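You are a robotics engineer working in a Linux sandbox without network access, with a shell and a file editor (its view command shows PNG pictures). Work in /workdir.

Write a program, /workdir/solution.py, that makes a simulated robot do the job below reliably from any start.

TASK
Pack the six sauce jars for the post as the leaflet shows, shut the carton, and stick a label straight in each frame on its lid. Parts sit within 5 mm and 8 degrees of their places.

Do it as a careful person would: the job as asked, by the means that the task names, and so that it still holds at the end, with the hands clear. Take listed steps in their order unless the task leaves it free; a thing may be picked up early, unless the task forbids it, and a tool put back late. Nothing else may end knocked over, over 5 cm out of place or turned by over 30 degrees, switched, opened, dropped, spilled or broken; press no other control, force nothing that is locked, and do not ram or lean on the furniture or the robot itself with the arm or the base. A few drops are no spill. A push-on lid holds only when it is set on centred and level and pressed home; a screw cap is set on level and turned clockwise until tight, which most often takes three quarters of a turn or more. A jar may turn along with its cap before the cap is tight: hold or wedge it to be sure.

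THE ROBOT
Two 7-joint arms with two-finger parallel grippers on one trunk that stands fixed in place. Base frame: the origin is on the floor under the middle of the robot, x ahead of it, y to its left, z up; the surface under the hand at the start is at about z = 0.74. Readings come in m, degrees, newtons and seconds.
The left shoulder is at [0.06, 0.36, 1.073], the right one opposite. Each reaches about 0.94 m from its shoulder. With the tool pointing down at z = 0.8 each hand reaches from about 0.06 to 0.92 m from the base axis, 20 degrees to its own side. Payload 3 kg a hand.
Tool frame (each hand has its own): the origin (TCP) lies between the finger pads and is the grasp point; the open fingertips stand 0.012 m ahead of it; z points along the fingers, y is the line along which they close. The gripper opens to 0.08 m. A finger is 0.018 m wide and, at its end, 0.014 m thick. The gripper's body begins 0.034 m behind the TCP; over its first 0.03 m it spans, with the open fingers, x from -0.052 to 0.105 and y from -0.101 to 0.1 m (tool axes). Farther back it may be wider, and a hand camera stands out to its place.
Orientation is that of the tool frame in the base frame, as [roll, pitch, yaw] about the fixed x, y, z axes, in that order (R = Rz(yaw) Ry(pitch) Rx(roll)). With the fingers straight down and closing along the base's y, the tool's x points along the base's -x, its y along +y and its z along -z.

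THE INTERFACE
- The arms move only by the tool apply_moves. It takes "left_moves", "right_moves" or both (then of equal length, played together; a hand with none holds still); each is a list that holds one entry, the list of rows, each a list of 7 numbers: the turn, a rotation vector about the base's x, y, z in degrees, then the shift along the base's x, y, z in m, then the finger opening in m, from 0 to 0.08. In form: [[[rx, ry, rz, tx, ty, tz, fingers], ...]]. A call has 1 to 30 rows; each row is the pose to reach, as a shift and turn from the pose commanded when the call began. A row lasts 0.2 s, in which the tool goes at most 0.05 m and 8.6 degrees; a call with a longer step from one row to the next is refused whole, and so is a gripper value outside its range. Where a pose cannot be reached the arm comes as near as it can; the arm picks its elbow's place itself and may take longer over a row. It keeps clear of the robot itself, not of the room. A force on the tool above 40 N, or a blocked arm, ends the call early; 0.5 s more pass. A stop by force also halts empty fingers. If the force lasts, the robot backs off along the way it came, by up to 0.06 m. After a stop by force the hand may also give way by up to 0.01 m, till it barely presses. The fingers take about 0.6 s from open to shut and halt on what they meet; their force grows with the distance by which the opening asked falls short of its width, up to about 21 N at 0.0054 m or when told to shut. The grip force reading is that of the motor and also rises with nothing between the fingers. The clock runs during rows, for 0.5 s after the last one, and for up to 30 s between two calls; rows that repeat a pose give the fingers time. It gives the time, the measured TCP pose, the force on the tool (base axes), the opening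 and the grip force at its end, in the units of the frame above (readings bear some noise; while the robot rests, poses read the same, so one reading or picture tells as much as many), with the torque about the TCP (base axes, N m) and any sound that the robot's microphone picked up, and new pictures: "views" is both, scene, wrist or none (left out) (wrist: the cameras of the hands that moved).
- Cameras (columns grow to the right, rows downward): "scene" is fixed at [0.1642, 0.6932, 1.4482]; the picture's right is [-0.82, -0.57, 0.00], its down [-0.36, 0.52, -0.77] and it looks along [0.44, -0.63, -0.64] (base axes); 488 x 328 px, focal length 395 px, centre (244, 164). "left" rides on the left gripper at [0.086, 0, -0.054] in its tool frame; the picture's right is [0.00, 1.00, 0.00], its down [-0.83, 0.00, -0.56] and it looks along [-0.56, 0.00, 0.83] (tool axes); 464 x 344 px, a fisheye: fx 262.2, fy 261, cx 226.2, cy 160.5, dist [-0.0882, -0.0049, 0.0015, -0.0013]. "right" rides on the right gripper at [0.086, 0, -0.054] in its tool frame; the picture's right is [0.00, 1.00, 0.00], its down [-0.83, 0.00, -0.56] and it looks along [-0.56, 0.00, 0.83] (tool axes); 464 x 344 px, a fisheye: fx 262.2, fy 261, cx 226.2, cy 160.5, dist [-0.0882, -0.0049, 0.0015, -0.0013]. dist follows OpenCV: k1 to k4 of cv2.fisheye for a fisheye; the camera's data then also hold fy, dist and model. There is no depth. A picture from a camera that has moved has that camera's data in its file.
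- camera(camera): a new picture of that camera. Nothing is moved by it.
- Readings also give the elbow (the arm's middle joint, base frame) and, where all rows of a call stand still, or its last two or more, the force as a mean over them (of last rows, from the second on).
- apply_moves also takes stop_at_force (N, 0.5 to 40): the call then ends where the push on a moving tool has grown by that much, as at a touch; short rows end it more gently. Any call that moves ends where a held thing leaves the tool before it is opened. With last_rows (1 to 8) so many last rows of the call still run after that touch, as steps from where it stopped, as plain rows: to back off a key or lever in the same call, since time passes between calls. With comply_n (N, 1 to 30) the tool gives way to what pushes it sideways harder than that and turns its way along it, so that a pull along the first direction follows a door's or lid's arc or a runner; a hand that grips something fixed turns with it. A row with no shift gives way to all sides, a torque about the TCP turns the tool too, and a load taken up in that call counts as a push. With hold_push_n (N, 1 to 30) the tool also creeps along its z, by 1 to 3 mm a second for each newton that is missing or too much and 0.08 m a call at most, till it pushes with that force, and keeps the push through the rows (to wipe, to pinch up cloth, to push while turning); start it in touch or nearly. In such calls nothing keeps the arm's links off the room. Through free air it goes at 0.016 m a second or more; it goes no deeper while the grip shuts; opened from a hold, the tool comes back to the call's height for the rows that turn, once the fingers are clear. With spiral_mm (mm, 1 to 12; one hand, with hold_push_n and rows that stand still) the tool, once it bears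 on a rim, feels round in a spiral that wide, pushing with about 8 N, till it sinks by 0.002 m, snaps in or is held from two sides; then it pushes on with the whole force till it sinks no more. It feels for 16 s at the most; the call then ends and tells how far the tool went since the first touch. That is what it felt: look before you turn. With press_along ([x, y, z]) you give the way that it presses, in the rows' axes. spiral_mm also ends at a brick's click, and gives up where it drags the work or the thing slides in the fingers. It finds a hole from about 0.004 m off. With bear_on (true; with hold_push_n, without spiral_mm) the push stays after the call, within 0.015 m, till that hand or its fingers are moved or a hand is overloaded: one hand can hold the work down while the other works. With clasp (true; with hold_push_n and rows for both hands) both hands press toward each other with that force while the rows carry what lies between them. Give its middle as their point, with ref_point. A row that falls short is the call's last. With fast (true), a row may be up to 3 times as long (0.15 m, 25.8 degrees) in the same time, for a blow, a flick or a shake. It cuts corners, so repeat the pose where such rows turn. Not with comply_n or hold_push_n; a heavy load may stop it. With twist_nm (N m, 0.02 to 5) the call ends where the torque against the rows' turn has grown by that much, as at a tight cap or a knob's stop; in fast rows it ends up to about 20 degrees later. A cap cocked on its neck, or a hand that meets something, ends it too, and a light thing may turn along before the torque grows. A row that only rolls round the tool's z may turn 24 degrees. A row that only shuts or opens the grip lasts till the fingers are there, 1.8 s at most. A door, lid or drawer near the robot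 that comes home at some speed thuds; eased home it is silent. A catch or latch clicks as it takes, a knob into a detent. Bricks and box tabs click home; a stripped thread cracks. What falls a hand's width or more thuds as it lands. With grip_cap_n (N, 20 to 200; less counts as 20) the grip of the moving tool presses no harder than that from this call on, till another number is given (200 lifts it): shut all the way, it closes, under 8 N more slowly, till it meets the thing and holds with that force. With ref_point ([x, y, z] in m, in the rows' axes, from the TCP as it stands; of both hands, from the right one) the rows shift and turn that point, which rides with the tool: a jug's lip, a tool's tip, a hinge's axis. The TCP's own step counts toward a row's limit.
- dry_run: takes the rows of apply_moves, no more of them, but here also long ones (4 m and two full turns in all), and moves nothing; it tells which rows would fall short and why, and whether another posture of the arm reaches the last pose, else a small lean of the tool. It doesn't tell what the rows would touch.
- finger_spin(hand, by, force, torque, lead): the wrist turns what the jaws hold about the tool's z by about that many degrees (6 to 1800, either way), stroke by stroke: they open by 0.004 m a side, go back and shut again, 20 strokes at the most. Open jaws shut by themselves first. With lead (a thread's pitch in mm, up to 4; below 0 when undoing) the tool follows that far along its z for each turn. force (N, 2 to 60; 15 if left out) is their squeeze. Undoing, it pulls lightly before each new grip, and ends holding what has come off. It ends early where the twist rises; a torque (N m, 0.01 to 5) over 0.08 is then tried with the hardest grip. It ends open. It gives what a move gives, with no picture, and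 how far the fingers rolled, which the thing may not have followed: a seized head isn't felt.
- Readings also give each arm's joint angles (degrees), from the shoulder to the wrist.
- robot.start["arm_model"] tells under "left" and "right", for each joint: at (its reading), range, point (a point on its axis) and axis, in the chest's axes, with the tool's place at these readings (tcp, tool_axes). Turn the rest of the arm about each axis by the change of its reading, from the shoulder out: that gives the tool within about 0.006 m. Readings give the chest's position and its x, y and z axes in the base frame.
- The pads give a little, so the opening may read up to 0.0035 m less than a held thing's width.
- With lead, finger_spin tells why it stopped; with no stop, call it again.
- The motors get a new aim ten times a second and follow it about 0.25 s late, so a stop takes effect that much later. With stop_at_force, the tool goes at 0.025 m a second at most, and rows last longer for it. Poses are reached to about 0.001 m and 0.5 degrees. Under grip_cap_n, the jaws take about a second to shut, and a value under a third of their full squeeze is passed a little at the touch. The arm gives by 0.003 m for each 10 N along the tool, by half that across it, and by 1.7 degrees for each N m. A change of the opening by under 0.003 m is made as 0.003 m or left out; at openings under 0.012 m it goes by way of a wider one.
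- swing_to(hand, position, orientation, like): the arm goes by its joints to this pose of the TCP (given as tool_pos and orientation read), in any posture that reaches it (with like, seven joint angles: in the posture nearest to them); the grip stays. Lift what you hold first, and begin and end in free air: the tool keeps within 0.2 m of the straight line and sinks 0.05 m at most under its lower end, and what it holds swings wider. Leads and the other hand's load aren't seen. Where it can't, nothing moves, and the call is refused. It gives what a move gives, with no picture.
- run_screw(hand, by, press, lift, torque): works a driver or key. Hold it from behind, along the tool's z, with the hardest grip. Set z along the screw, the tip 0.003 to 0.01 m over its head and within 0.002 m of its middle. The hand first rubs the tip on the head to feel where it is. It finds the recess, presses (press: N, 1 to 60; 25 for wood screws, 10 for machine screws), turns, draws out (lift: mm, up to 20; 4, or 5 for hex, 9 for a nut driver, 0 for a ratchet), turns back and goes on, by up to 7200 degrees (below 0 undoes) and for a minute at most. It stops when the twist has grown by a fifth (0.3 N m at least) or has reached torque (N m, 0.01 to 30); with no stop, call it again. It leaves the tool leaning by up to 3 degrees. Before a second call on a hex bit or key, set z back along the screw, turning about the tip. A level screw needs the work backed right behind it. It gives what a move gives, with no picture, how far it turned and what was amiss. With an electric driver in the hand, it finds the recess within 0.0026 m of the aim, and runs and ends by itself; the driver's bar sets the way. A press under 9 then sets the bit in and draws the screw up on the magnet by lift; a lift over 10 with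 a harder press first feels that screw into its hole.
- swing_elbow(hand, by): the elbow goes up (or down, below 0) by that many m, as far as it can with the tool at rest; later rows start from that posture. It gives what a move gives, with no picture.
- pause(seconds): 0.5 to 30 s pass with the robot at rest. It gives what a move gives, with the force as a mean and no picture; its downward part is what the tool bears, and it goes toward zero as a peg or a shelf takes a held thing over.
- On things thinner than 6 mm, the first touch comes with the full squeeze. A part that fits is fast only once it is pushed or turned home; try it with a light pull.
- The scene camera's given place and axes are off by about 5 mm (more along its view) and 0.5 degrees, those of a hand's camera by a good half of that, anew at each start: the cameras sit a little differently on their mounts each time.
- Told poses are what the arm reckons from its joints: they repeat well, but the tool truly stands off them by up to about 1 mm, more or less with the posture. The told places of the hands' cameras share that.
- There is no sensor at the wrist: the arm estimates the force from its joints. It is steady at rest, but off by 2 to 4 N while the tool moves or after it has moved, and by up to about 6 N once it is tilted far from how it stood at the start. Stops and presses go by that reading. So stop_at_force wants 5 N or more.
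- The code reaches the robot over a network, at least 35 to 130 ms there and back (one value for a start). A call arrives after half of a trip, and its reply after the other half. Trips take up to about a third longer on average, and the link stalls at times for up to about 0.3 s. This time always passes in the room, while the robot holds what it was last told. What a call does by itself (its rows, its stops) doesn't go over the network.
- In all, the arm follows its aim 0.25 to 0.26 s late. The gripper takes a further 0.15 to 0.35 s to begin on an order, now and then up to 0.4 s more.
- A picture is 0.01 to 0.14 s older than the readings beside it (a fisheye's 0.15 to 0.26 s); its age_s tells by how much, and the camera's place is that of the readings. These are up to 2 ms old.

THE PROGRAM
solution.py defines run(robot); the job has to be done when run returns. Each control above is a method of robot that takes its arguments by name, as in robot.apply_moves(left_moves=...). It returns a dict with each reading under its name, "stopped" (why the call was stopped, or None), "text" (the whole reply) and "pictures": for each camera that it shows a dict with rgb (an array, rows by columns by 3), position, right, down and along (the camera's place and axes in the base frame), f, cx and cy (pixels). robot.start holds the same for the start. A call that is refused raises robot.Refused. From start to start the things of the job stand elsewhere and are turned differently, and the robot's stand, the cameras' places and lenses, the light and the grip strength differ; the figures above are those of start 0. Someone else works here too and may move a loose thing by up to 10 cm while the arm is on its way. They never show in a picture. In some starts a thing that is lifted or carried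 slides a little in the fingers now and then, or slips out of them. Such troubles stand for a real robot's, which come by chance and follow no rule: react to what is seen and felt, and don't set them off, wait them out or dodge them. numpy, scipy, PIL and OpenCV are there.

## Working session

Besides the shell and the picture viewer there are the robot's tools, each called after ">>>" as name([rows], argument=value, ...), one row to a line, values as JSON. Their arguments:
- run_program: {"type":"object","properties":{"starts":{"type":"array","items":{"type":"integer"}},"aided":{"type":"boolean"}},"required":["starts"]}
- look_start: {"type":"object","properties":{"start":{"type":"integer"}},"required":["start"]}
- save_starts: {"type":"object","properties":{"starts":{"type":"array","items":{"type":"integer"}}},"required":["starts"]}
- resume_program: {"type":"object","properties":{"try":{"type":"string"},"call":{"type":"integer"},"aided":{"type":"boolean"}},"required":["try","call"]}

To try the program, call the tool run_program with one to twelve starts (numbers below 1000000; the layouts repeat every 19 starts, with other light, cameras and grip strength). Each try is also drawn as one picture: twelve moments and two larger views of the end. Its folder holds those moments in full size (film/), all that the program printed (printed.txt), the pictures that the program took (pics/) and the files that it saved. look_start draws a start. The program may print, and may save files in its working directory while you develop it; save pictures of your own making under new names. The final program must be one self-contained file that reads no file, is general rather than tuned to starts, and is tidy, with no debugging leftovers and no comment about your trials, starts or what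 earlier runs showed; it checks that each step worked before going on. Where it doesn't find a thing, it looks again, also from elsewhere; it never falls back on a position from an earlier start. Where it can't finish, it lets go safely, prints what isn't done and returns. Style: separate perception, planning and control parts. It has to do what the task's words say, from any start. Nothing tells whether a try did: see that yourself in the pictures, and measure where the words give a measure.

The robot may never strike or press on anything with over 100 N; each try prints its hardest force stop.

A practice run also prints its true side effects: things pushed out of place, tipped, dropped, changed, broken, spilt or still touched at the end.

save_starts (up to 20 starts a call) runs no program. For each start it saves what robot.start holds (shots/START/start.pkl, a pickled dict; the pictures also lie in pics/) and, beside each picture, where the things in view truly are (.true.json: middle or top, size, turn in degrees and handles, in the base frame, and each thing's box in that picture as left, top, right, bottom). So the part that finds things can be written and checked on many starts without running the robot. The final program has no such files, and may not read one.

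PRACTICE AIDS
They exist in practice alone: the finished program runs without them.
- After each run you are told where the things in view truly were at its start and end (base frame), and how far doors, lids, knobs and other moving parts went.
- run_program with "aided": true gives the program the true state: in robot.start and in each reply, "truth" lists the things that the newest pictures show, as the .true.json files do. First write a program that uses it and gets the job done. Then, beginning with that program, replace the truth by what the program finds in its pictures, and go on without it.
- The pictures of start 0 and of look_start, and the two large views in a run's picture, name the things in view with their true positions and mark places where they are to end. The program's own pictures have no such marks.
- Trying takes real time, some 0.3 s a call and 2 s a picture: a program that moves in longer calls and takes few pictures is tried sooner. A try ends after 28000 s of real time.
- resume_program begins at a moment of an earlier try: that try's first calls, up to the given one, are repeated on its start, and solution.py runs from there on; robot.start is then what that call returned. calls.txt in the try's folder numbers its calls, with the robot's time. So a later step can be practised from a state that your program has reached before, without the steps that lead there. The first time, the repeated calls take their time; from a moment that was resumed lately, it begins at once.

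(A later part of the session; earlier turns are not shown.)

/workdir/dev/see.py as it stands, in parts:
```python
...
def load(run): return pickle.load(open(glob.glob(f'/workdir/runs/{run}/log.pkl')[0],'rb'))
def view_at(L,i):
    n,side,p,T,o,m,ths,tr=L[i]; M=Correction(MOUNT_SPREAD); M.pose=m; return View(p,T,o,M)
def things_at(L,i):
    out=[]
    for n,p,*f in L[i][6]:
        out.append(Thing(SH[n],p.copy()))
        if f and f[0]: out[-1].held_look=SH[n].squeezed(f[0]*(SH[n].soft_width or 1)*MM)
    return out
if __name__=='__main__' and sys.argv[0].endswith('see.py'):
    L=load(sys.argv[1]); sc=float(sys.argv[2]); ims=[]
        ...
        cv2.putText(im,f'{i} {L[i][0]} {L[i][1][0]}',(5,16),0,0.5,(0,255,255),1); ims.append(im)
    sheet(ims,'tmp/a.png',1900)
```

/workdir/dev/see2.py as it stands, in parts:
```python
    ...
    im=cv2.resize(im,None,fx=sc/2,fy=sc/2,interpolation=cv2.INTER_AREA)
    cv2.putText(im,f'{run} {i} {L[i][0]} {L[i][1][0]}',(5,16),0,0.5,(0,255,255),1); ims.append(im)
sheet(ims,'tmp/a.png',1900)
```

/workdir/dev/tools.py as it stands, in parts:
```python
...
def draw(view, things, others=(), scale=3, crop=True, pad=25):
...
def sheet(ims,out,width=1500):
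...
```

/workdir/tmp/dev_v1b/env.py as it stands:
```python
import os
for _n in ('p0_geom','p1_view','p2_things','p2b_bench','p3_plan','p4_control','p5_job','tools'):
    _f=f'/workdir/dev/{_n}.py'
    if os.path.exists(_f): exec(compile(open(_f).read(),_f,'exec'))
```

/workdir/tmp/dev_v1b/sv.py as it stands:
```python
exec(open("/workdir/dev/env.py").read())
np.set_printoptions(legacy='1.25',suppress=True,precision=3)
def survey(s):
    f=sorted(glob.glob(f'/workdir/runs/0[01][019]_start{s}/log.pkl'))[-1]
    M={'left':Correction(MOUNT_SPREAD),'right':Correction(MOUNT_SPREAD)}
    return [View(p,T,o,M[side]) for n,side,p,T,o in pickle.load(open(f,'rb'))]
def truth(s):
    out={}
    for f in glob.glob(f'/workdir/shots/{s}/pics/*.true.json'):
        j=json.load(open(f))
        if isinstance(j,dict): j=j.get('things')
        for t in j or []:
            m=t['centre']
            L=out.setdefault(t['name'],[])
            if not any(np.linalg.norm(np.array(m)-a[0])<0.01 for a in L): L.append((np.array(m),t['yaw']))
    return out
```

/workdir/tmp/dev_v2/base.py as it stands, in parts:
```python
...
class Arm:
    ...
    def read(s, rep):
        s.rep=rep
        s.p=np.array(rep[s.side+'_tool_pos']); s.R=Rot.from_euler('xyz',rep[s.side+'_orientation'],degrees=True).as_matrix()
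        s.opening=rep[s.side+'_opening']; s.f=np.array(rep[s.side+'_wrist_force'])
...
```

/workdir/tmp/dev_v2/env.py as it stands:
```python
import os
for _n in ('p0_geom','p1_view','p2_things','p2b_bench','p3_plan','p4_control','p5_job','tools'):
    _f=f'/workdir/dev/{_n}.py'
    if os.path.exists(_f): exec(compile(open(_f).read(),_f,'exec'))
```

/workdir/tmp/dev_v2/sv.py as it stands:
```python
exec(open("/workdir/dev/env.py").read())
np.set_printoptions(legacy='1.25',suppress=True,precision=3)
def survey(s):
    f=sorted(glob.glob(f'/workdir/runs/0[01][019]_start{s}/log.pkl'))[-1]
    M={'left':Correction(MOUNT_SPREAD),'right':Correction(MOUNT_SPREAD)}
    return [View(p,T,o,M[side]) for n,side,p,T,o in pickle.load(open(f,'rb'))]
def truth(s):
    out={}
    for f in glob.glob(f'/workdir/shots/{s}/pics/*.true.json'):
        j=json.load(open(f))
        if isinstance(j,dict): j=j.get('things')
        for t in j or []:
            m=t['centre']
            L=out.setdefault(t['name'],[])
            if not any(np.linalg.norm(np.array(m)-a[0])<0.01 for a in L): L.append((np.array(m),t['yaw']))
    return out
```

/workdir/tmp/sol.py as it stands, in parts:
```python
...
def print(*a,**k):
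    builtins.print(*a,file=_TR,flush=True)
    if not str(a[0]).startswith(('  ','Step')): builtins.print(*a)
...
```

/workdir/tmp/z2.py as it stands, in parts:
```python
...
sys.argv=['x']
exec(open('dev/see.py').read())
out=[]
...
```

```bash
cd /workdir && cat dev/p1_view.py
```

```text
# ---------------------------------------------------------------------------
# Perception 1: pictures, and fitting models of known things to their edges
# ---------------------------------------------------------------------------

def hand_blocks(opening, margin=0.0):
    """The gripper as boxes (middle, half size) in the tool frame."""
    blocks = [((0, 0, -70 * MM), (31 * MM, 104 * MM, 36 * MM))]
    for side in (-1, 1):
        y = opening / 2
        blocks.append(((0, side * (y + 7 * MM), 1 * MM), (9 * MM, 7.5 * MM, 11 * MM)))
        blocks.append(((0, side * (y + 12 * MM), -15 * MM), (10.5 * MM, 10 * MM, 7 * MM)))
        blocks.append(((0, side * (y + 16 * MM), -28 * MM), (10.5 * MM, 11 * MM, 7 * MM)))
    return [(np.array(middle), np.array(half) + margin) for middle, half in blocks]


def crosses_box(eye, points, middle, half):
    """Which of the sight lines from the eye to the points pass through a box."""
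    way = points - eye
    way = np.where(np.abs(way) < 1e-9, 1e-9, way)
    low, high = (middle - half - eye) / way, (middle + half - eye) / way
    enter, leave = np.minimum(low, high).max(axis=-1), np.maximum(low, high).min(axis=-1)
    return (enter < leave) & (enter < 1) & (leave > 0)


def crosses_drum(eye, points, radius, bottom, top):
    """Which of the sight lines pass through a cylinder round the z axis."""
    way = points - eye
    a = np.maximum((way[..., :2] ** 2).sum(axis=-1), 1e-12)
    b = way[..., :2] @ eye[:2]
    root = np.sqrt(np.maximum(b * b - a * (eye[:2] @ eye[:2] - radius ** 2), 0))
    rise = np.where(np.abs(way[..., 2]) < 1e-9, 1e-9, way[..., 2])
    low, high = (bottom - eye[2]) / rise, (top - eye[2]) / rise
    enter = np.maximum((-b - root) / a, np.minimum(low, high))
    leave = np.minimum((-b + root) / a, np.maximum(low, high))
    return (enter < leave) & (enter < 1) & (leave > 0)


class Correction:
    """How far a hand camera truly sits from its told place, and how far it may."""

    def __init__(self, freedom):
        self.pose, self.freedom = np.eye(4), freedom


class View:
    """One picture of a hand camera, balanced so that the bench is grey."""

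    LENS_RADIUS = 252
    TINTS = {"light": (0.30, 0.45, 0.25), "brown": (1, 0, -1), "gold": (0.3, 0.9, -1.2),
             "red": (1, -1, 0), "pink": (1.3, -1.4, 0.1), "mauve": (0.9, -1.95, 1.05),
             "yellow": (0.3, 1.0, -0.6), "dark": (-0.30, -0.45, -0.25)}
    HUES = {"brown": ((0.30, -0.35), (0.10, 0.14)), "gold": ((0.21, -0.85), (0.14, 0.35)),
            "red": ((1.10, -0.15), (0.60, 0.30)), "pink": ((0.27, 0.05), (0.14, 0.09)),
            "white": ((0.02, -0.02), (0.15, 0.15))}     # middle and width of log(r/g), log(b/g)

    def __init__(self, picture, tool, opening, mount):
        axes = np.column_stack([picture["right"], picture["down"], picture["along"]])
        self.told = shift(*picture["position"])
        self.told[:3, :3] = Rotation.from_matrix(axes).as_matrix()
        self.tool, self.opening = tool, opening
        self.mount, self.stance = mount, Correction(ARM_SPREAD)     # for all its pictures, and for this one
        self.in_the_way = []                                        # the other hand, if it is in the picture
        self.focal = np.array([picture["f"], picture.get("fy", picture["f"])])
        self.centre = np.array([picture["cx"], picture["cy"]]) - 0.5
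        self.bend = np.r_[1.0, picture.get("dist", np.zeros(4))]
        raw = picture["rgb"].astype(np.float32)
        self.size = raw.shape[1::-1]
        self.grid = np.stack(np.meshgrid(*map(np.arange, self.size)), axis=-1).astype(float)
        self.open = self._open_pixels()
        self.rgb = raw / self._bench_colour(raw)
        self.layers = {}

    @property
    def pose(self):
        return self.told @ self.mount.pose @ self.stance.pose

    @property
    def eye(self):
        return self.pose[:3, 3]

    def _open_pixels(self):
        """Pixels inside the lens circle that do not show the hand itself."""
        coarse = self.grid[::2, ::2]
        to_tool = inverse(self.tool)
        eye, far = apply(to_tool, self.eye), apply(to_tool, self.eye + self.rays(coarse))
        free = np.linalg.norm(coarse - self.centre, axis=-1) < self.LENS_RADIUS
        for middle, half in hand_blocks(self.opening, 2.5 * MM):
            free &= ~crosses_box(eye, far, middle, half)
        free[[0, -1], :] = free[:, [0, -1]] = False
        return cv2.resize(free.astype(np.uint8), self.size, interpolation=cv2.INTER_NEAREST) > 0

    def _bench_colour(self, raw):
        """The bench is the bluest of the large, fairly bright areas."""
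        pixels = cv2.blur(raw, (5, 5))[self.open][::7] + 1
        pixels = pixels[pixels.sum(axis=1) > 0.7 * np.median(pixels.sum(axis=1))]
        warmth = pixels[:, 0] / pixels[:, 2]
        low, high = np.percentile(warmth, [4, 22])
        return np.median(pixels[(warmth >= low) & (warmth <= high)], axis=0).astype(np.float32)

    def layer(self, tint):
        if tint not in self.layers:
            self.layers[tint] = self.rgb @ np.float32(self.TINTS[tint])
        return self.layers[tint]

    def likeness(self, hue):
        """How well each pixel matches a hue (0 to 1); white also has to be lighter than the bench."""
        if ("hue", hue) not in self.layers:
            logs = np.log(cv2.GaussianBlur(self.rgb, (0, 0), 0.8) + 0.03)
            middle, width = np.float32(self.HUES[hue])
            match = 1 / (1 + (((logs[..., ::2] - logs[..., 1:2] - middle) / width) ** 2).sum(axis=-1) ** 2)
            if hue == "white":
                match = np.clip(logs[..., 1] / 0.5, -0.5, match)
            self.layers["hue", hue] = match
        return self.layers["hue", hue]

    def project(self, points):
        local = apply(inverse(self.pose), points)
        across = np.maximum(np.hypot(local[..., 0], local[..., 1]), 1e-9)
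        angle = np.minimum(np.arctan2(across, local[..., 2]), 1.5)
        radius = angle * np.polyval(self.bend[::-1], angle ** 2)
        return self.centre + self.focal * local[..., :2] * (radius / across)[..., None]

    def rays(self, pixels):
        flat = (np.asarray(pixels, float) - self.centre) / self.focal
        radius = np.maximum(np.linalg.norm(flat, axis=-1), 1e-9)
        angles = np.linspace(0, 1.5, 300)
        angle = np.interp(radius, angles * np.polyval(self.bend[::-1], angles ** 2), angles)
        local = np.concatenate([flat * (np.sin(angle) / radius)[..., None], np.cos(angle)[..., None]], axis=-1)
        return local @ self.pose[:3, :3].T

    def shows(self, pixels):
        column = np.clip(np.rint(pixels[..., 0]).astype(int), 0, self.size[0] - 1)
        row = np.clip(np.rint(pixels[..., 1]).astype(int), 0, self.size[1] - 1)
        return self.open[row, column]

    @staticmethod
    def sample(layer, pixels):
        return ndimage.map_coordinates(layer, [pixels[..., 1], pixels[..., 0]], order=1, mode="nearest")


def span(low, high, step):
    return np.linspace(low, high, 1 + int(np.ceil(abs(high - low) / step)))


def round_about(radius, count=24):
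    angles = np.linspace(0, 2 * np.pi, count, endpoint=False)
    return radius * np.column_stack([np.cos(angles), np.sin(angles)])


def area(x_range, y_range, step=6.0):
    return np.array(list(itertools.product(span(*x_range, step), span(*y_range, step))))


def border(half_x, half_y, step=6.0):
    points = area((-half_x, half_x), (-half_y, half_y), step)
    return points[(np.abs(points) > np.array([half_x, half_y]) - 0.01).any(axis=1)]


class Shape:
    """A model of a thing; its methods take mm, with the origin under the thing's middle.

    Marks lie along its edges. Each has a place, the edge's direction, a direction towards
    the side on which its tint is stronger, and the radius of the rod whose outline it is.
    Patches say where a hue is expected (or not, with a weight below zero).
    Boxes and drums block the sight; the points of its hull keep the hands away.
    """

    def __init__(self, name, period, soft_width=None, held_tint=None):
        self.name, self.period = name, period       # it looks the same when turned by period
        self.soft_width = soft_width                # its free width between the fingers, if it gives
        self.held_tint = held_tint                  # if its edges look different in the hand's shadow
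        self.guesses = [np.eye(4)]                  # poses that a match of its patches may stand for
        self.fallen = None                          # its look when it lies on its side
        self.points, self.tangents, self.inward, self.hull = np.zeros((4, 0, 3))
        self.radii, self.tints = np.zeros(0), np.zeros(0, dtype="U12")
        self.boxes, self.drums, self.patches = [], [], []

    def marks(self, points, tangents, inward, tint, rod=0.0):
        count = len(points)
        self.points = np.vstack([self.points, points * MM])
        self.tangents = np.vstack([self.tangents, np.broadcast_to(tangents, (count, 3))])
        self.inward = np.vstack([self.inward, np.broadcast_to(inward, (count, 3))])
        self.radii = np.r_[self.radii, np.full(count, rod * MM)]
        self.tints = np.r_[self.tints, [tint] * count]

    def line(self, start, end, inward, tint, count, rod=0.0):
        start, end = np.array(start, float), np.array(end, float)
        shares = (np.arange(count)[:, None] + 1.0) / (count + 1)
        self.marks(start + shares * (end - start), unit(end - start), inward, tint, rod)

    def rectangle(self, half_x, half_y, z, tint, counts, sense=1, x=0.0, y=0.0):
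        for side in (-1, 1):
            self.line((x - half_x, y + side * half_y, z), (x + half_x, y + side * half_y, z),
                      -sense * side * Y, tint, counts[0])
            self.line((x + side * half_x, y - half_y, z), (x + side * half_x, y + half_y, z),
                      -sense * side * X, tint, counts[1])

    def circle(self, radius, z, tint, count, sense=1, y=0.0, rod=0.0, inward=None):
        outward = np.column_stack([round_about(1.0, count), np.zeros(count)])
        self.marks(outward * radius + (0, y, z), np.cross(Z, outward),
                   -sense * outward if inward is None else inward, tint, rod)

    def include(self, other, offset):
        """Take over the marks of another shape."""
        for index in range(len(other.points)):
            self.marks(other.points[[index]] / MM + offset, other.tangents[index], other.inward[index],
                       other.tints[index], other.radii[index] / MM)

    def patch(self, hue, weight, z, *points):
        self.patches.append((hue, weight, z * MM, np.vstack(points) * MM))

    def cover(self, points, z):
        self.hull = np.vstack([self.hull, np.column_stack([points, np.broadcast_to(z, len(points))]) * MM])

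    def box(self, x_range, y_range, z_range):
        low, high = np.array([x_range, y_range, z_range], float).T * MM
        self.boxes.append(((low + high) / 2, np.abs(high - low) / 2))
        self.cover(area(x_range, y_range), z_range[1])

    def drum(self, radius, bottom, top):
        self.drums.append((radius * MM, bottom * MM, top * MM))

    @property
    def height(self):
        return self.hull[:, 2].max()

    def squeezed(self, opening):
        """Its look in a grip along y."""
        factor = min(opening / (self.soft_width * MM), 1.0) if self.soft_width else 1.0
        look, scale = copy.copy(self), np.array([1, factor, 1])
        look.points, look.tangents = self.points * scale, unit(self.tangents * scale)
        look.boxes = [(middle * scale, half * scale) for middle, half in self.boxes]
        look.drums = [(radius * factor, bottom, top) for radius, bottom, top in self.drums]
        look.tints = np.full(len(self.tints), self.held_tint) if self.held_tint else self.tints
        return look

    def blocks(self, eye, points, margin):
        hidden = np.zeros(points.shape[:-1], bool)
        for middle, half in self.boxes:
            hidden |= crosses_box(eye, points, middle, np.maximum(half + margin, 1e-5))
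        for radius, bottom, top in self.drums:
            hidden |= crosses_drum(eye, points, radius + margin, bottom - margin, top + margin)
        return hidden


class Thing:
    """A shape at a pose, with how well the pictures bore that pose out (0 to 1)."""

    def __init__(self, shape, pose):
        self.shape, self.pose = shape, pose
        self.support, self.marks_seen = 0.0, 0
        self.level = pose[2, 3]     # the height at which it was first found
        self.held_look = None       # while it is between the fingers

    @property
    def place(self):
        return self.pose[:3, 3]

    @property
    def middle(self):
        return apply(self.pose, self.shape.height / 2 * Z)

    @property
    def lies(self):
        return self.shape.fallen is not None and lean_of(self.pose) > 60

    @property
    def look(self):
        return self.held_look or (self.shape.fallen if self.lies else self.shape)

    @property
    def merit(self):
        """For choosing between rival fits."""
        return self.marks_seen * (self.support - 0.3)

    def hides(self, eye, points, margin):
        to_local = inverse(self.pose)
        return self.look.blocks(apply(to_local, eye), apply(to_local, points), margin)

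    def outline(self, view, others=()):
        """The marks in sight: their places, pixels, picture normals and tints."""
        shape, axes = self.look, self.pose[:3, :3]
        points, tangents = apply(self.pose, shape.points), shape.tangents @ axes.T
        sight = unit(points - view.eye)
        across = np.cross(tangents, points - view.eye)
        miss = np.maximum(np.linalg.norm(across, axis=1), 1e-9)         # by which each edge passes the eye
        broad = (miss > 0.3 * np.linalg.norm(points - view.eye, axis=1)) & (miss > 1.2 * np.abs(shape.radii))
        across = unit(across)
        facing = (across * (shape.inward @ axes.T)).sum(axis=1)
        across *= np.where(shape.radii != 0, np.sign(shape.radii), np.sign(facing))[:, None]
        points = points - across * (miss * np.tan(np.arcsin(np.minimum(np.abs(shape.radii) / miss, 0.9))))[:, None]
        pixels = view.project(points)
        along = unit(view.project(points + tangents * MM) - pixels)
        normals = np.column_stack([-along[:, 1], along[:, 0]])
        normals *= np.sign(((view.project(points + across * MM) - pixels) * normals).sum(axis=1))[:, None]
        seen = broad & view.shows(pixels) & ((np.abs(facing) > 0.1) | (shape.radii != 0))
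        seen &= ~self.hides(view.eye, points, -0.3 * MM)
        beside = points - 0.4 * MM * across       # these tints do not show against the thing's own faces
        seen &= ~np.isin(shape.tints, ("brown", "gold", "pink")) | ~self.hides(view.eye, 2 * beside - view.eye, 0)
        for other in {*others, *view.in_the_way}:
            if other is not self and np.linalg.norm(other.place - self.place) < 0.3:
                seen &= ~other.hides(view.eye, points - 2 * MM * sight, 1.0 * MM)
        return points[seen], pixels[seen], normals[seen], shape.tints[seen]


def edge_profiles(view, pixels, normals, tints, reach):
    """How strongly each mark's edge shows at offsets along its normal."""
    offsets = np.arange(-reach - 1.0, reach + 1.01, 0.5)
    along = np.column_stack([normals[:, 1], -normals[:, 0]])
    spots = (pixels[:, None, None] + offsets[:, None, None] * normals[:, None, None]
             + np.array([-1.0, 0.0, 1.0])[:, None] * along[:, None, None])
    light = view.sample(view.layer("light"), spots).mean(axis=2)
    strength = np.zeros((len(pixels), len(offsets) - 2))
    for tint in np.unique(tints):
        rows = tints == tint
        for name in tint.split("|"):
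            if name == "line":
                profile = light[rows]
                padded = np.pad(profile, ((0, 0), (3, 3)), mode="edge")
                value = (np.minimum(padded[:, :-6], padded[:, 6:]) - profile)[:, 1:-1] * 2
            else:
                profile = view.sample(view.layer(name), spots[rows]).mean(axis=2)
                value = profile[:, 2:] - profile[:, :-2]
            strength[rows] = np.maximum(strength[rows], value)
    return offsets[1:-1], strength / (light.mean(axis=1, keepdims=True) + 0.3)


def find_edges(view, pixels, normals, tints, reach):
    """For each mark: the offset in pixels to its edge, and a weight from 0 to 1."""
    offsets, strength = edge_profiles(view, pixels, normals, tints, reach)
    left, middle, right = strength[:, :-2], strength[:, 1:-1], strength[:, 2:]
    peaks = np.where((middle >= left) & (middle > right), middle, 0)
    best = np.argmax(np.sqrt(peaks) * np.exp(-0.5 * (offsets[1:-1] / reach) ** 2), axis=1)
    rows = np.arange(len(pixels))
    a, b, c = left[rows, best], middle[rows, best], right[rows, best]
    offset = offsets[1:-1][best] + 0.5 * np.clip((c - a) / np.maximum(2 * (2 * b - a - c), 1e-6), -0.5, 0.5)
    return offset, np.clip((peaks[rows, best] - 0.015) / 0.045, 0, 1)


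def edge_equations(thing, view, others, reach):
    """Offsets of the edges, weights, and their rates with the thing's and the camera's twist."""
    points, pixels, normals, tints = thing.outline(view, others)
    if len(points) == 0:
        return np.zeros(0), np.zeros(0), np.zeros((0, 6)), np.zeros((0, 6))
    offset, weight = find_edges(view, pixels, normals, tints, reach)
    rate = np.column_stack([((view.project(points + axis * 1e-4) - pixels) * normals).sum(axis=1) / 1e-4
                            for axis in (X, Y, Z)])

    def by_twist(pose):
        return np.hstack([rate @ pose[:3, :3], np.cross(points - pose[:3, 3], rate) @ pose[:3, :3]])

    return offset, weight, by_twist(thing.pose), -by_twist(view.pose)


def spread(x, y, z, roll, pitch, yaw):
    """How far a pose may stray, in mm and degrees about its own axes."""
    return np.maximum(np.r_[np.array([x, y, z]) * MM, np.radians([roll, pitch, yaw])], 1e-6)


def in_own_axes(freedom, pose):
    """A spread in the axes of a thing at a pose, from that in the axes round it."""
    return (freedom.reshape(2, 3) @ np.abs(pose[:3, :3])).ravel()


ON_BENCH = spread(30, 30, 0, 0, 0, 20)
MOUNT_SPREAD = spread(3, 3, 3, 0.3, 0.3, 0.3)
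ARM_SPREAD = spread(0.3, 0.3, 0.3, 0.04, 0.04, 0.04)
OTHER_ARM_SPREAD = spread(1.5, 1.5, 1.5, 0.2, 0.2, 0.2)
EDGE_NOISE = 1.0        # pixels; generous, since neighbouring marks err alike


def fit(things, views, freedom=ON_BENCH, others=(), reaches=(6, 4, 3, 2, 1.5, 1.5), mounts=()):
    """Move the things (and the given camera mounts) until their edges match the pictures."""
    corrections = [*mounts, *(view.stance for view in views)]
    bodies = [*things, *corrections]
    homes = [thing.pose for thing in things] + [np.eye(4)] * len(corrections)
    spreads = np.array(np.broadcast_to(freedom, (len(things), 6)))
    spreads[[thing.shape.period == 0 for thing in things], 5] = 1e-6
    spreads = np.concatenate([spreads.ravel(), *(correction.freedom for correction in corrections)])
    for reach in reaches:
        strayed = np.concatenate([twist_of(inverse(home) @ body.pose) for home, body in zip(homes, bodies)])
        matrix, pull = np.diag(spreads ** -2.0), -strayed / spreads ** 2
        agreed, seen = np.zeros((2, len(things)))
        for view, (index, thing) in itertools.product(views, enumerate(things)):
            offset, weight, by_thing, by_camera = edge_equations(thing, view, [*things, *others], reach)
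            agreed[index] += ((weight > 0.2) & (np.abs(offset) < 1.0)).sum()
            seen[index] += len(offset)
            rows = np.zeros((len(offset), len(bodies), 6))
            rows[:, index] = by_thing
            rows[:, [body in (view.mount, view.stance) for body in bodies]] = by_camera[:, None]
            rows = rows.reshape(len(offset), len(spreads))
            weight = weight / (1 + (offset / (0.45 * reach)) ** 2) / EDGE_NOISE ** 2
            matrix += rows.T @ (rows * weight[:, None])
            pull += rows.T @ (offset * weight)
        for body, step in zip(bodies, np.linalg.solve(matrix, pull).reshape(-1, 6)):
            body.pose = nudged(body.pose, step)
    for thing, good, count in zip(things, agreed, seen):
        thing.support, thing.marks_seen = good / max(count, 1), int(count)


def evidence(thing, pose, views):
    """How many of a thing's marks would lie near edges if it had this pose."""
    trial, total = copy.copy(thing), 0.0
    trial.pose = pose
    for view in views:
        _, pixels, normals, tints = trial.outline(view)
        if len(pixels):
            offset, weight = find_edges(view, pixels, normals, tints, 4)
            total += (weight * np.exp(-(offset / 3) ** 2)).sum()
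    return total


def fit_from(guesses, things, views, freedom, others):
    """Fit things, the first one from the best of several guesses at its pose. The first guess is favoured."""
    thing, homes = things[0], [body.pose for body in things[1:]]

    def attempt(guess, bonus=0):
        for body, pose in zip(things, [guess, *homes]):
            body.pose = pose
        fit(things, views, freedom, others)
        return thing.merit + bonus, [(body.pose, body.support, body.marks_seen) for body in things]

    results = [attempt(guesses[0], 5)]
    if thing.support < 0.88 and thing.marks_seen:
        least = 0.7 * evidence(thing, thing.pose, views)
        ranked = sorted(((evidence(thing, guess, views), guess) for guess in guesses[1:]), key=lambda pair: -pair[0])
        results += [attempt(guess) for score, guess in ranked[:3] if score > least]
    for body, outcome in zip(things, max(results, key=lambda result: result[0])[1]):
        body.pose, body.support, body.marks_seen = outcome


class Survey:
    """Searches a part of the bench for things, by where their hues lie in all the given views."""

    CELL = 3 * MM
    UNSEEN = 0.2        # likeness given to cells that no view shows

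    def __init__(self, views, low, high):
        self.views, self.low, self.maps = views, np.array(low, float), {}
        self.grid = np.stack(np.meshgrid(*(np.arange(a, b, self.CELL) for a, b in zip(low, high)),
                                         indexing="ij"), axis=-1)

    def level(self, hue, z):
        """The mean likeness to a hue at a height; near views count most."""
        if (hue, round(z, 4)) not in self.maps:
            points = np.dstack([self.grid, np.full(self.grid.shape[:2], z)])
            weights = np.full(self.grid.shape[:2], 0.1)
            total = weights * self.UNSEEN
            for view in self.views:
                pixels = view.project(points).astype(np.float32)
                weight = view.shows(pixels) / ((points - view.eye) ** 2).sum(axis=-1)
                total += weight * cv2.remap(view.likeness(hue), pixels, None, cv2.INTER_LINEAR)
                weights += weight
            self.maps[hue, round(z, 4)] = np.float32(total / weights)
        return self.maps[hue, round(z, 4)]

    def scores(self, shape, z, yaw):
        total = 0.0
        for hue, weight, height, points in shape.patches:
            cells = np.rint(points @ turn(Z, yaw)[:2, :2].T / self.CELL).astype(int)
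            half = np.abs(cells).max()
            kernel = np.zeros((2 * half + 1, 2 * half + 1), np.float32)
            np.add.at(kernel, tuple((cells + half).T), weight / len(cells))
            total = total + cv2.filter2D(self.level(hue, z + height), -1, kernel, borderType=cv2.BORDER_REPLICATE)
        return total

    def candidates(self, shape, z, count, yaws=None):
        """The likeliest poses, best first, each with its score."""
        yaws = np.arange(0.0, max(shape.period, 1.0), 5.0) if yaws is None else yaws
        stack = np.array([self.scores(shape, z, yaw) for yaw in yaws])
        best = stack.max(axis=0)
        peaks = np.argwhere(best == ndimage.maximum_filter(best, size=13))
        peaks = sorted(map(tuple, peaks), key=lambda cell: -best[cell])[:count]
        return [(best[cell], upright(*self.grid[cell], z, yaws[np.argmax(stack[(slice(None), *cell)])]))
                for cell in peaks]
```

```bash
cd /workdir && cat dev/p2_things.py
```

```text
# ---------------------------------------------------------------------------
# Perception 2: the things of this job (x runs along a thing, y away from its front)
# ---------------------------------------------------------------------------

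BENCH = 0.74
BENCH_AREA = (0.14, -0.56), (1.06, 0.62)


def carton_shape():
    shape = Shape("carton", 180)
    shape.rectangle(96, 65, 46, "light|brown", (22, 16))
    shape.rectangle(93, 62, 46, "light|brown", (22, 16), sense=-1)
    shape.rectangle(100, 69, 24, "brown", (12, 8))
    shape.rectangle(100, 69, 0, "brown", (12, 8))
    for side in (-1, 1):
        shape.box((-96, 96), (side * 62, side * 65), (0, 46))
        shape.box((side * 93, side * 96), (-65, 65), (0, 46))
        shape.box((-100, 100), (side * 65, side * 69), (0, 24))
        shape.box((side * 96, side * 100), (-69, 69), (0, 24))
    shape.patch("brown", 0.5, 42, border(94, 63))
    shape.patch("brown", 0.5, 12, border(96, 65))
    shape.patch("brown", -0.5, 46, border(107, 76))
    shape.patch("brown", -0.3, 0, border(109, 78))
    return shape


def pad_shape():
    shape = Shape("foam pad", 180, soft_width=33.3, held_tint="light|dark")
    shape.rectangle(86, 60, 10, "light", (20, 14))
    for y in (-31, 31):
        shape.circle(14, 10, "light", 14, sense=-1, y=y)
    shape.box((-86, 86), (-60, 60), (0, 10))
    shape.patch("white", 0.6, 10, border(79, 53))
    shape.patch("white", -0.6, 10, border(93, 67))
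    shape.patch("white", 0.3, 10, round_about(21) + (0, 31), round_about(21) - (0, 31))
    shape.patch("white", -0.3, 8, round_about(6) + (0, 31), round_about(6) - (0, 31))
    return shape


def divider_shape(name, half):
    shape = Shape(name, 180, held_tint="light|dark|brown")
    for side in (-1, 1):
        shape.line((-half, side * 1.5, 34), (half, side * 1.5, 34), -side * Y, "light|brown", int(half / 3.5))
        shape.line((-half, side * 1.5, 0), (half, side * 1.5, 0), Z, "brown", int(half / 7))
        for face in (-1.5, 1.5):
            shape.line((side * half, face, 0), (side * half, face, 34), unit(-side * X - face / 1.5 * Y), "brown", 10)
        for z, inward in ((0, Z), (34, -Z)):
            shape.line((side * half, -1.5, z), (side * half, 1.5, z), unit(inward - side * X), "brown", 3)
    shape.box((-half, half), (-1.5, 1.5), (0, 34))
    for z in (10, 26):
        shape.patch("brown", 0.5, z, area((4 - half, half - 4), (0, 0)))
    shape.patch("brown", -0.5, 42, area((-half, half), (0, 0)))
    shape.patch("brown", -0.5, 18, *(area((side * (half + 5), side * (half + 11)), (0, 0)) for side in (-1, 1)))
    return shape


def rack_shape():
    """The block in whose slots the dividers stand; it is known by them."""
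    shape = Shape("rack", 360)
    for divider, offset in RACK_SLOTS:
        shape.include(divider, offset)
    shape.box((-35, 35), (-60, 60), (0, 17))
    shape.patch("brown", 0.3, 15, area((-28, 28), (-54, 54)))
    shape.patch("brown", 0.4, 26, area((-60, -40), (-42, 0), 42), area((40, 60), (-42, 0), 42))
    shape.patch("brown", 0.4, 26, area((-88, -44), (42, 42)), area((44, 88), (42, 42)))
    shape.patch("brown", -0.6, 26, area((-92, -70), (-42, 0), 21), area((70, 92), (-42, 0), 21),
                area((-104, -100), (36, 48)), area((100, 104), (36, 48)))
    shape.patch("brown", -0.5, 15, area((-80, 80), (72, 72)), area((-60, 60), (-72, -72)))
    shape.guesses = [turn(Z, half) @ shift(x * MM) for half in (0, 180) for x in (-18, 0, 18)]
    return shape


def on_its_side(radius, height):
    """The look of a round thing that has fallen over. In its patches, its top points towards x."""
    shape = Shape("fallen", 360)
    shape.guesses = [turn(Z, yaw) @ shift(-height / 2 * MM, 0, radius * MM) @ turn(Y, 90) for yaw in range(0, 360, 45)]
    return shape


def sleeve_shape():
    shape = Shape("net sleeve", 0, soft_width=51)
    shape.circle(25, 46.3, "pink|mauve", 28, rod=1.8)
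    shape.circle(25, 46.3, "pink|mauve", 28, rod=-1.8)
    shape.circle(26.8, 1.5, "pink|mauve", 20)
    shape.drum(24.5, 0, 43)
    for z, count in (48, 30), (24, 16), (0, 16):
        shape.cover(round_about(26.5, count), z)
    shape.patch("pink", 1.0, 46, round_about(25, 40))
    shape.patch("pink", -0.5, 46, round_about(34, 40))
    shape.patch("pink", -0.3, 46, round_about(15))
    shape.fallen = on_its_side(26.5, 48)
    shape.fallen.drum(26.3, 0.3, 47.7)
    for side in (-1, 1):
        shape.fallen.circle(26.3, 24 + side * 23.7, "pink", 32, inward=-side * Z)
        shape.fallen.line((0, 0, 0), (0, 0, 48), X, "pink", 14, rod=side * 26.3)
    for y in (0, 15, 24):
        z = 26.5 + np.sqrt(25 ** 2 - y ** 2)
        shape.fallen.patch("pink", 0.4, z, area((-22, 22), (-y, y), 44))
        shape.fallen.patch("pink", -0.2, z, area((-32, 32), (-y, y), 64))
    return shape


def jar_shape():
    shape = Shape("sauce jar", 0)
    shape.circle(20.9, 69.5, "gold", 32)
    shape.circle(21.2, 58.6, "yellow", 24, inward=Z)
    shape.circle(22.3, 40.6, "red", 24, inward=Z)
    shape.circle(21.9, 1.5, "red", 24, inward=Z)
    bands = ((58, 70, 21.0, "gold", 2), (40, 58, 22.0, "red", 4),
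             (16, 40, 22.3, "light|dark", 5), (2, 16, 22.0, "red", 2))
    for side, (low, high, radius, tint, count) in itertools.product((-1, 1), bands):
        shape.line((0, 0, low), (0, 0, high), X, tint, count, rod=side * radius)
    shape.drum(22.0, 1, 56)
    shape.drum(20.9, 56, 69)
    for radius, z, count in (12, 70, 12), (22, 70, 24), (22, 47, 16), (22, 24, 16), (22, 0, 16):
        shape.cover(round_about(radius, count), z)
    shape.patch("gold", 1.0, 68, round_about(16), round_about(8, 12))
    shape.patch("gold", -0.7, 70, round_about(31))
    shape.fallen = on_its_side(22, 70)
    shape.fallen.drums = shape.drums
    shape.fallen.include(shape, 0)
    shape.fallen.patch("gold", 0.4, 42, area((27, 33), (-9, 9)))
    shape.fallen.patch("red", 0.6, 42, area((9, 20), (-9, 9)), area((-31, -24), (-9, 9)))
    shape.fallen.patch("red", -0.4, 42, area((-15, 0), (-9, 9)))
    return shape


def lid_shape():
    shape = Shape("lid", 180)
    shape.rectangle(100, 69, 67, "light|brown", (22, 16))
    shape.rectangle(100, 69, 0, "brown", (14, 10))
    for side in (-1, 1):
        shape.rectangle(32, 48.75, 67, "line", (6, 9), x=side * 55)
        shape.line((0, -36, 96.5), (0, 36, 96.5), X, "red", 8, rod=side * 5)
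    shape.box((-100, 100), (-69, 69), (0, 67))
    shape.box((-4, 4), (-47, 47), (92.5, 100.5))
    shape.patch("brown", 0.6, 66, border(93, 62))
    shape.patch("brown", -0.6, 67, border(108, 77))
    shape.patch("red", 0.6, 96, area((0, 0), (-36, 36)))
    return shape


def label_shape(name, hue):
    shape = Shape(name, 180, held_tint="light|dark|red")
    shape.rectangle(25, 40, 0, "light" if hue == "white" else "red", (20, 16))
    shape.box((-25, 25), (-40, 40), (-0.2, 0))
    shape.patch(hue, 1.0, 0, border(20, 35))
    shape.patch(hue, -0.8, 0, border(31, 46))
    return shape


def feeder_shape():
    """The dark block on which the labels wait; the origin is midway between them."""
    shape = Shape("label feeder", 360)
    for label, offset in FEEDER_SPOTS:
        shape.include(label, offset)
    shape.box((-76, 76), (-13, 50), (0, 85))
    shape.patch("red", 0.7, 86, border(20, 35) + (40, 0))
    shape.patch("red", -0.5, 86, border(31, 46) + (40, 0))
    shape.patch("white", 0.4, 86, border(20, 35) - (40, 0))
    shape.patch("white", -0.6, 85, area((-9, 9), (-8, 40)), area((-66, 66), (45, 45)))
    return shape


def leaflet_shape():
    """A sheet leaning back from its lower edge, known by the two lowest drawings."""
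    shape = Shape("leaflet", 360)
    back, rise = np.cos(np.radians(60)), np.sin(np.radians(60))
    for up, left, right in ((38, -140, -70), (60, -140, -125), (22, 56, 144), (78, 56, 144)):
        shape.patch("brown", 0.25, up * rise, area((left, right), (up * back,) * 2))
    shape.patch("red", 0.25, 50 * rise, area((118, 134), (50 * back,) * 2))
    shape.patch("brown", -0.6, 50 * rise, *(area(xs, (50 * back,) * 2) for xs in ((-195, -160), (-45, 40), (160, 195))))
    sheet = area((-212, 212), (0, 310), 8)
    shape.cover(sheet * (1, back), sheet[:, 1] * rise + 4)
    return shape


LONG, SHORT = divider_shape("long divider", 92), divider_shape("short divider", 61)
FRAGILE, ADDRESS = label_shape("fragile label", "red"), label_shape("address label", "white")
RACK_SLOTS = (LONG, (0, 42, 7)), (SHORT, (0, 0, 7)), (SHORT, (0, -42, 7))
FEEDER_SPOTS = (FRAGILE, (40, 0, 86)), (ADDRESS, (-40, 0, 86))
CARTON, PAD, SLEEVE, JAR, LID = carton_shape(), pad_shape(), sleeve_shape(), jar_shape(), lid_shape()
RACK, FEEDER, LEAFLET = rack_shape(), feeder_shape(), leaflet_shape()
```

```bash
cd /workdir && cat dev/see.py | head -70; cat > dev/see3.py <<'EOF'
# see3.py scale RUN:idx[+] ... : dividers and carton drawn, cropped
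exec(open('dev/see.py').read().split("if __name__")[0])
sc=float(sys.argv[1]); ims=[]; C={}
for a in sys.argv[2:]:
    run,a=a.split(':')
    L=C.setdefault(run,None) or load(run); C[run]=L
    i=int(a.rstrip('+-')); v=view_at(L,i); ths=[] if a.endswith('-') else things_at(L,min(i+a.count('+'),len(L)-1))
    im=draw(v,[t for t in ths if t.held_look],ths,scale=2,crop=False)
    im=cv2.resize(im,None,fx=sc/2,fy=sc/2,interpolation=cv2.INTER_AREA)
    cv2.putText(im,f'{run} {i} {L[i][0]} {L[i][1][0]}',(5,16),0,0.5,(0,255,255),1); ims.append(im)
sheet(ims,'tmp/a.png',1900)
EOF
python3 dev/see3.py 2 051_start210:40 051_start210:41 051_start210:42 051_start210:43
```

```text
# see.py RUN scale idx...  draws the believed things (as of the next picture when idx ends with +) on logged pictures
exec(open('dev/sv.py').read())
SH={s.name:s for s in (CARTON,PAD,RACK,SLEEVE,JAR,LID,FEEDER,LEAFLET,LONG,SHORT,FRAGILE,ADDRESS)}
def load(run): return pickle.load(open(glob.glob(f'/workdir/runs/{run}/log.pkl')[0],'rb'))
def view_at(L,i):
    n,side,p,T,o,m,ths,tr=L[i]; M=Correction(MOUNT_SPREAD); M.pose=m; return View(p,T,o,M)
def things_at(L,i):
    out=[]
    for n,p,*f in L[i][6]:
        out.append(Thing(SH[n],p.copy()))
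        if f and f[0]: out[-1].held_look=SH[n].squeezed(f[0]*(SH[n].soft_width or 1)*MM)
    return out
if __name__=='__main__' and sys.argv[0].endswith('see.py'):
    L=load(sys.argv[1]); sc=float(sys.argv[2]); ims=[]
    for a in sys.argv[3:]:
        i=int(a.rstrip('+-')); v=view_at(L,i); ths=[] if a.endswith('-') else things_at(L,min(i+a.count('+'),len(L)-1))
        im=draw(v,[t for t in ths if len(t.shape.points) and t.shape not in (RACK,FEEDER)],ths,scale=2,crop=False)
        im=cv2.resize(im,None,fx=sc/2,fy=sc/2,interpolation=cv2.INTER_AREA)
        cv2.putText(im,f'{i} {L[i][0]} {L[i][1][0]}',(5,16),0,0.5,(0,255,255),1); ims.append(im)
    sheet(ims,'tmp/a.png',1900)
```

View /workdir/tmp/a.png

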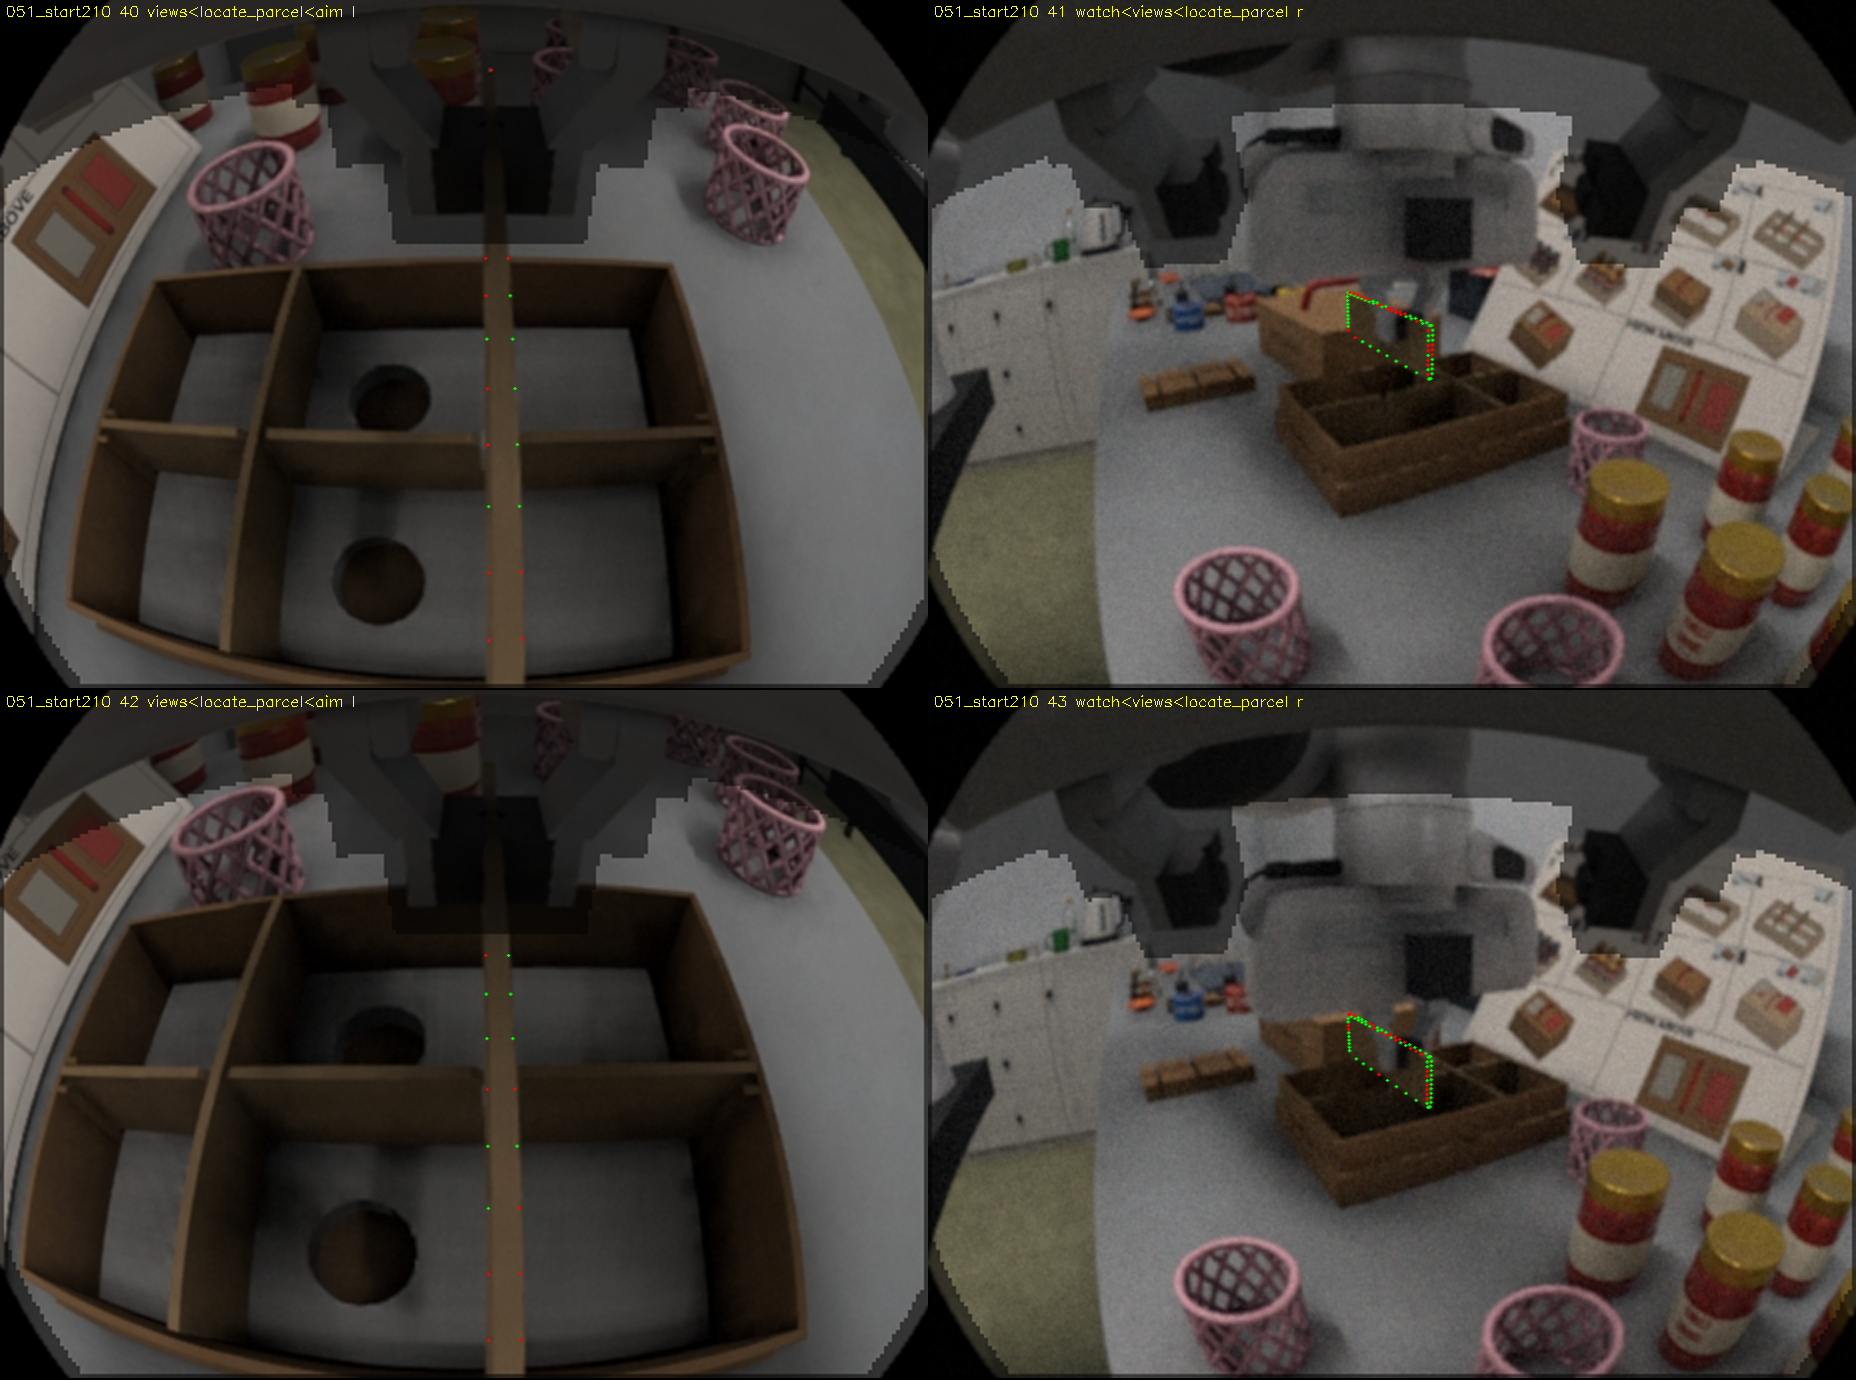

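```bash
cd /workdir && cat dev/sv.py | head -40; ls runs/*/log.pkl | wc -l; for r in runs/*/trace.txt; do grep -H "slide .* divider" $r; done | python3 -c "
import sys,re
for l in sys.stdin:
    v=[float(x) for x in re.findall(r'-?\d+\.\d+',l.split('divider')[1])]
    if abs(v[4])>3 or abs(v[0])>2.5 or abs(v[2])>2.5: print(l.strip())
" | head -80; for r in runs/*/trace.txt; do grep -H "slide .* divider" $r; done | wc -l
```

```text
exec(open("/workdir/dev/env.py").read())
np.set_printoptions(legacy='1.25',suppress=True,precision=3)
def survey(s):
    f=sorted(glob.glob(f'/workdir/runs/0[01][019]_start{s}/log.pkl'))[-1]
    M={'left':Correction(MOUNT_SPREAD),'right':Correction(MOUNT_SPREAD)}
    return [View(p,T,o,M[side]) for n,side,p,T,o in pickle.load(open(f,'rb'))]
def truth(s):
    out={}
    for f in glob.glob(f'/workdir/shots/{s}/pics/*.true.json'):
        j=json.load(open(f))
        if isinstance(j,dict): j=j.get('things')
        for t in j or []:
            m=t['centre']
            L=out.setdefault(t['name'],[])
            if not any(np.linalg.norm(np.array(m)-a[0])<0.01 for a in L): L.append((np.array(m),t['yaw']))
    return out
148
runs/018_start16/trace.txt:    slide short divider [4.4 0.1 -0.9 | 0.0 -0.3 0.0]
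runs/018_start2/trace.txt:    slide short divider [-0.1 -0.0 2.4 | 0.0 7.1 -0.1]
runs/018_start2/trace.txt:    slide short divider [0.3 -0.4 1.4 | -0.1 8.4 -0.3]
runs/018_start8/trace.txt:    slide short divider [0.8 -0.2 0.6 | -0.0 6.5 -0.1]
runs/018_start8/trace.txt:    slide short divider [0.5 -0.0 1.4 | 0.0 7.0 -0.0]
runs/018_start8/trace.txt:    slide short divider [-0.4 0.1 4.5 | 0.0 7.7 0.0]
runs/018_start8/trace.txt:    slide short divider [-1.4 -0.2 2.0 | -0.1 6.3 -0.1]
runs/018_start8/trace.txt:    slide short divider [-0.5 0.0 1.3 | 0.0 3.7 -0.0]
runs/040_start100/trace.txt:    slide long divider [1.2 0.0 3.3 | -0.0 -11.2 -0.3]
runs/040_start100/trace.txt:    slide long divider [1.6 0.1 2.8 | 0.0 -9.6 -0.3]
runs/040_start100/trace.txt:    slide long divider [1.1 0.1 1.7 | 0.0 -9.0 -0.3]
runs/040_start100/trace.txt:    slide short divider [-1.3 -0.4 -0.2 | -0.1 4.7 -0.2]
runs/040_start100/trace.txt:    slide short divider [-0.8 -0.5 -0.8 | -0.1 5.5 -0.3]
runs/040_start107/trace.txt:    slide short divider [0.3 0.3 -0.3 | 0.1 3.3 0.2]
runs/046_start138/trace.txt:    slide short divider [0.3 -0.6 0.3 | 0.0 5.0 -0.5]
runs/046_start138/trace.txt:    slide short divider [-0.7 -0.5 0.7 | -0.0 5.1 -0.2]
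runs/046_start147/trace.txt:    slide long divider [-2.7 -0.0 -0.5 | -0.0 -0.7 -0.1]
runs/047_start153/trace.txt:    slide short divider [-3.7 -0.4 0.8 | -0.2 0.4 -0.3]
runs/047_start153/trace.txt:    slide short divider [-3.3 -0.5 -0.7 | -0.2 -0.1 -0.1]
runs/047_start161/trace.txt:    slide short divider [1.3 -0.0 -4.9 | -0.0 -2.7 -0.3]
runs/047_start169/trace.txt:    slide long divider [-2.7 0.7 0.0 | 0.2 -0.2 0.4]
runs/047_start169/trace.txt:    slide long divider [-3.1 0.5 -0.1 | 0.2 -0.7 -0.1]
runs/051_start210/trace.txt:    slide long divider [0.5 0.2 0.8 | 0.1 4.2 -0.0]
runs/051_start210/trace.txt:    slide long divider [-0.1 0.0 1.6 | 0.0 3.8 0.0]
runs/051_start210/trace.txt:    slide short divider [0.8 0.1 4.7 | 0.0 -13.5 -0.1]
runs/051_start210/trace.txt:    slide short divider [2.3 -0.2 12.2 | 0.2 -28.3 -0.4]
runs/051_start210/trace.txt:    slide short divider [-1.0 0.0 24.1 | 0.5 -43.3 -0.8]
337
```

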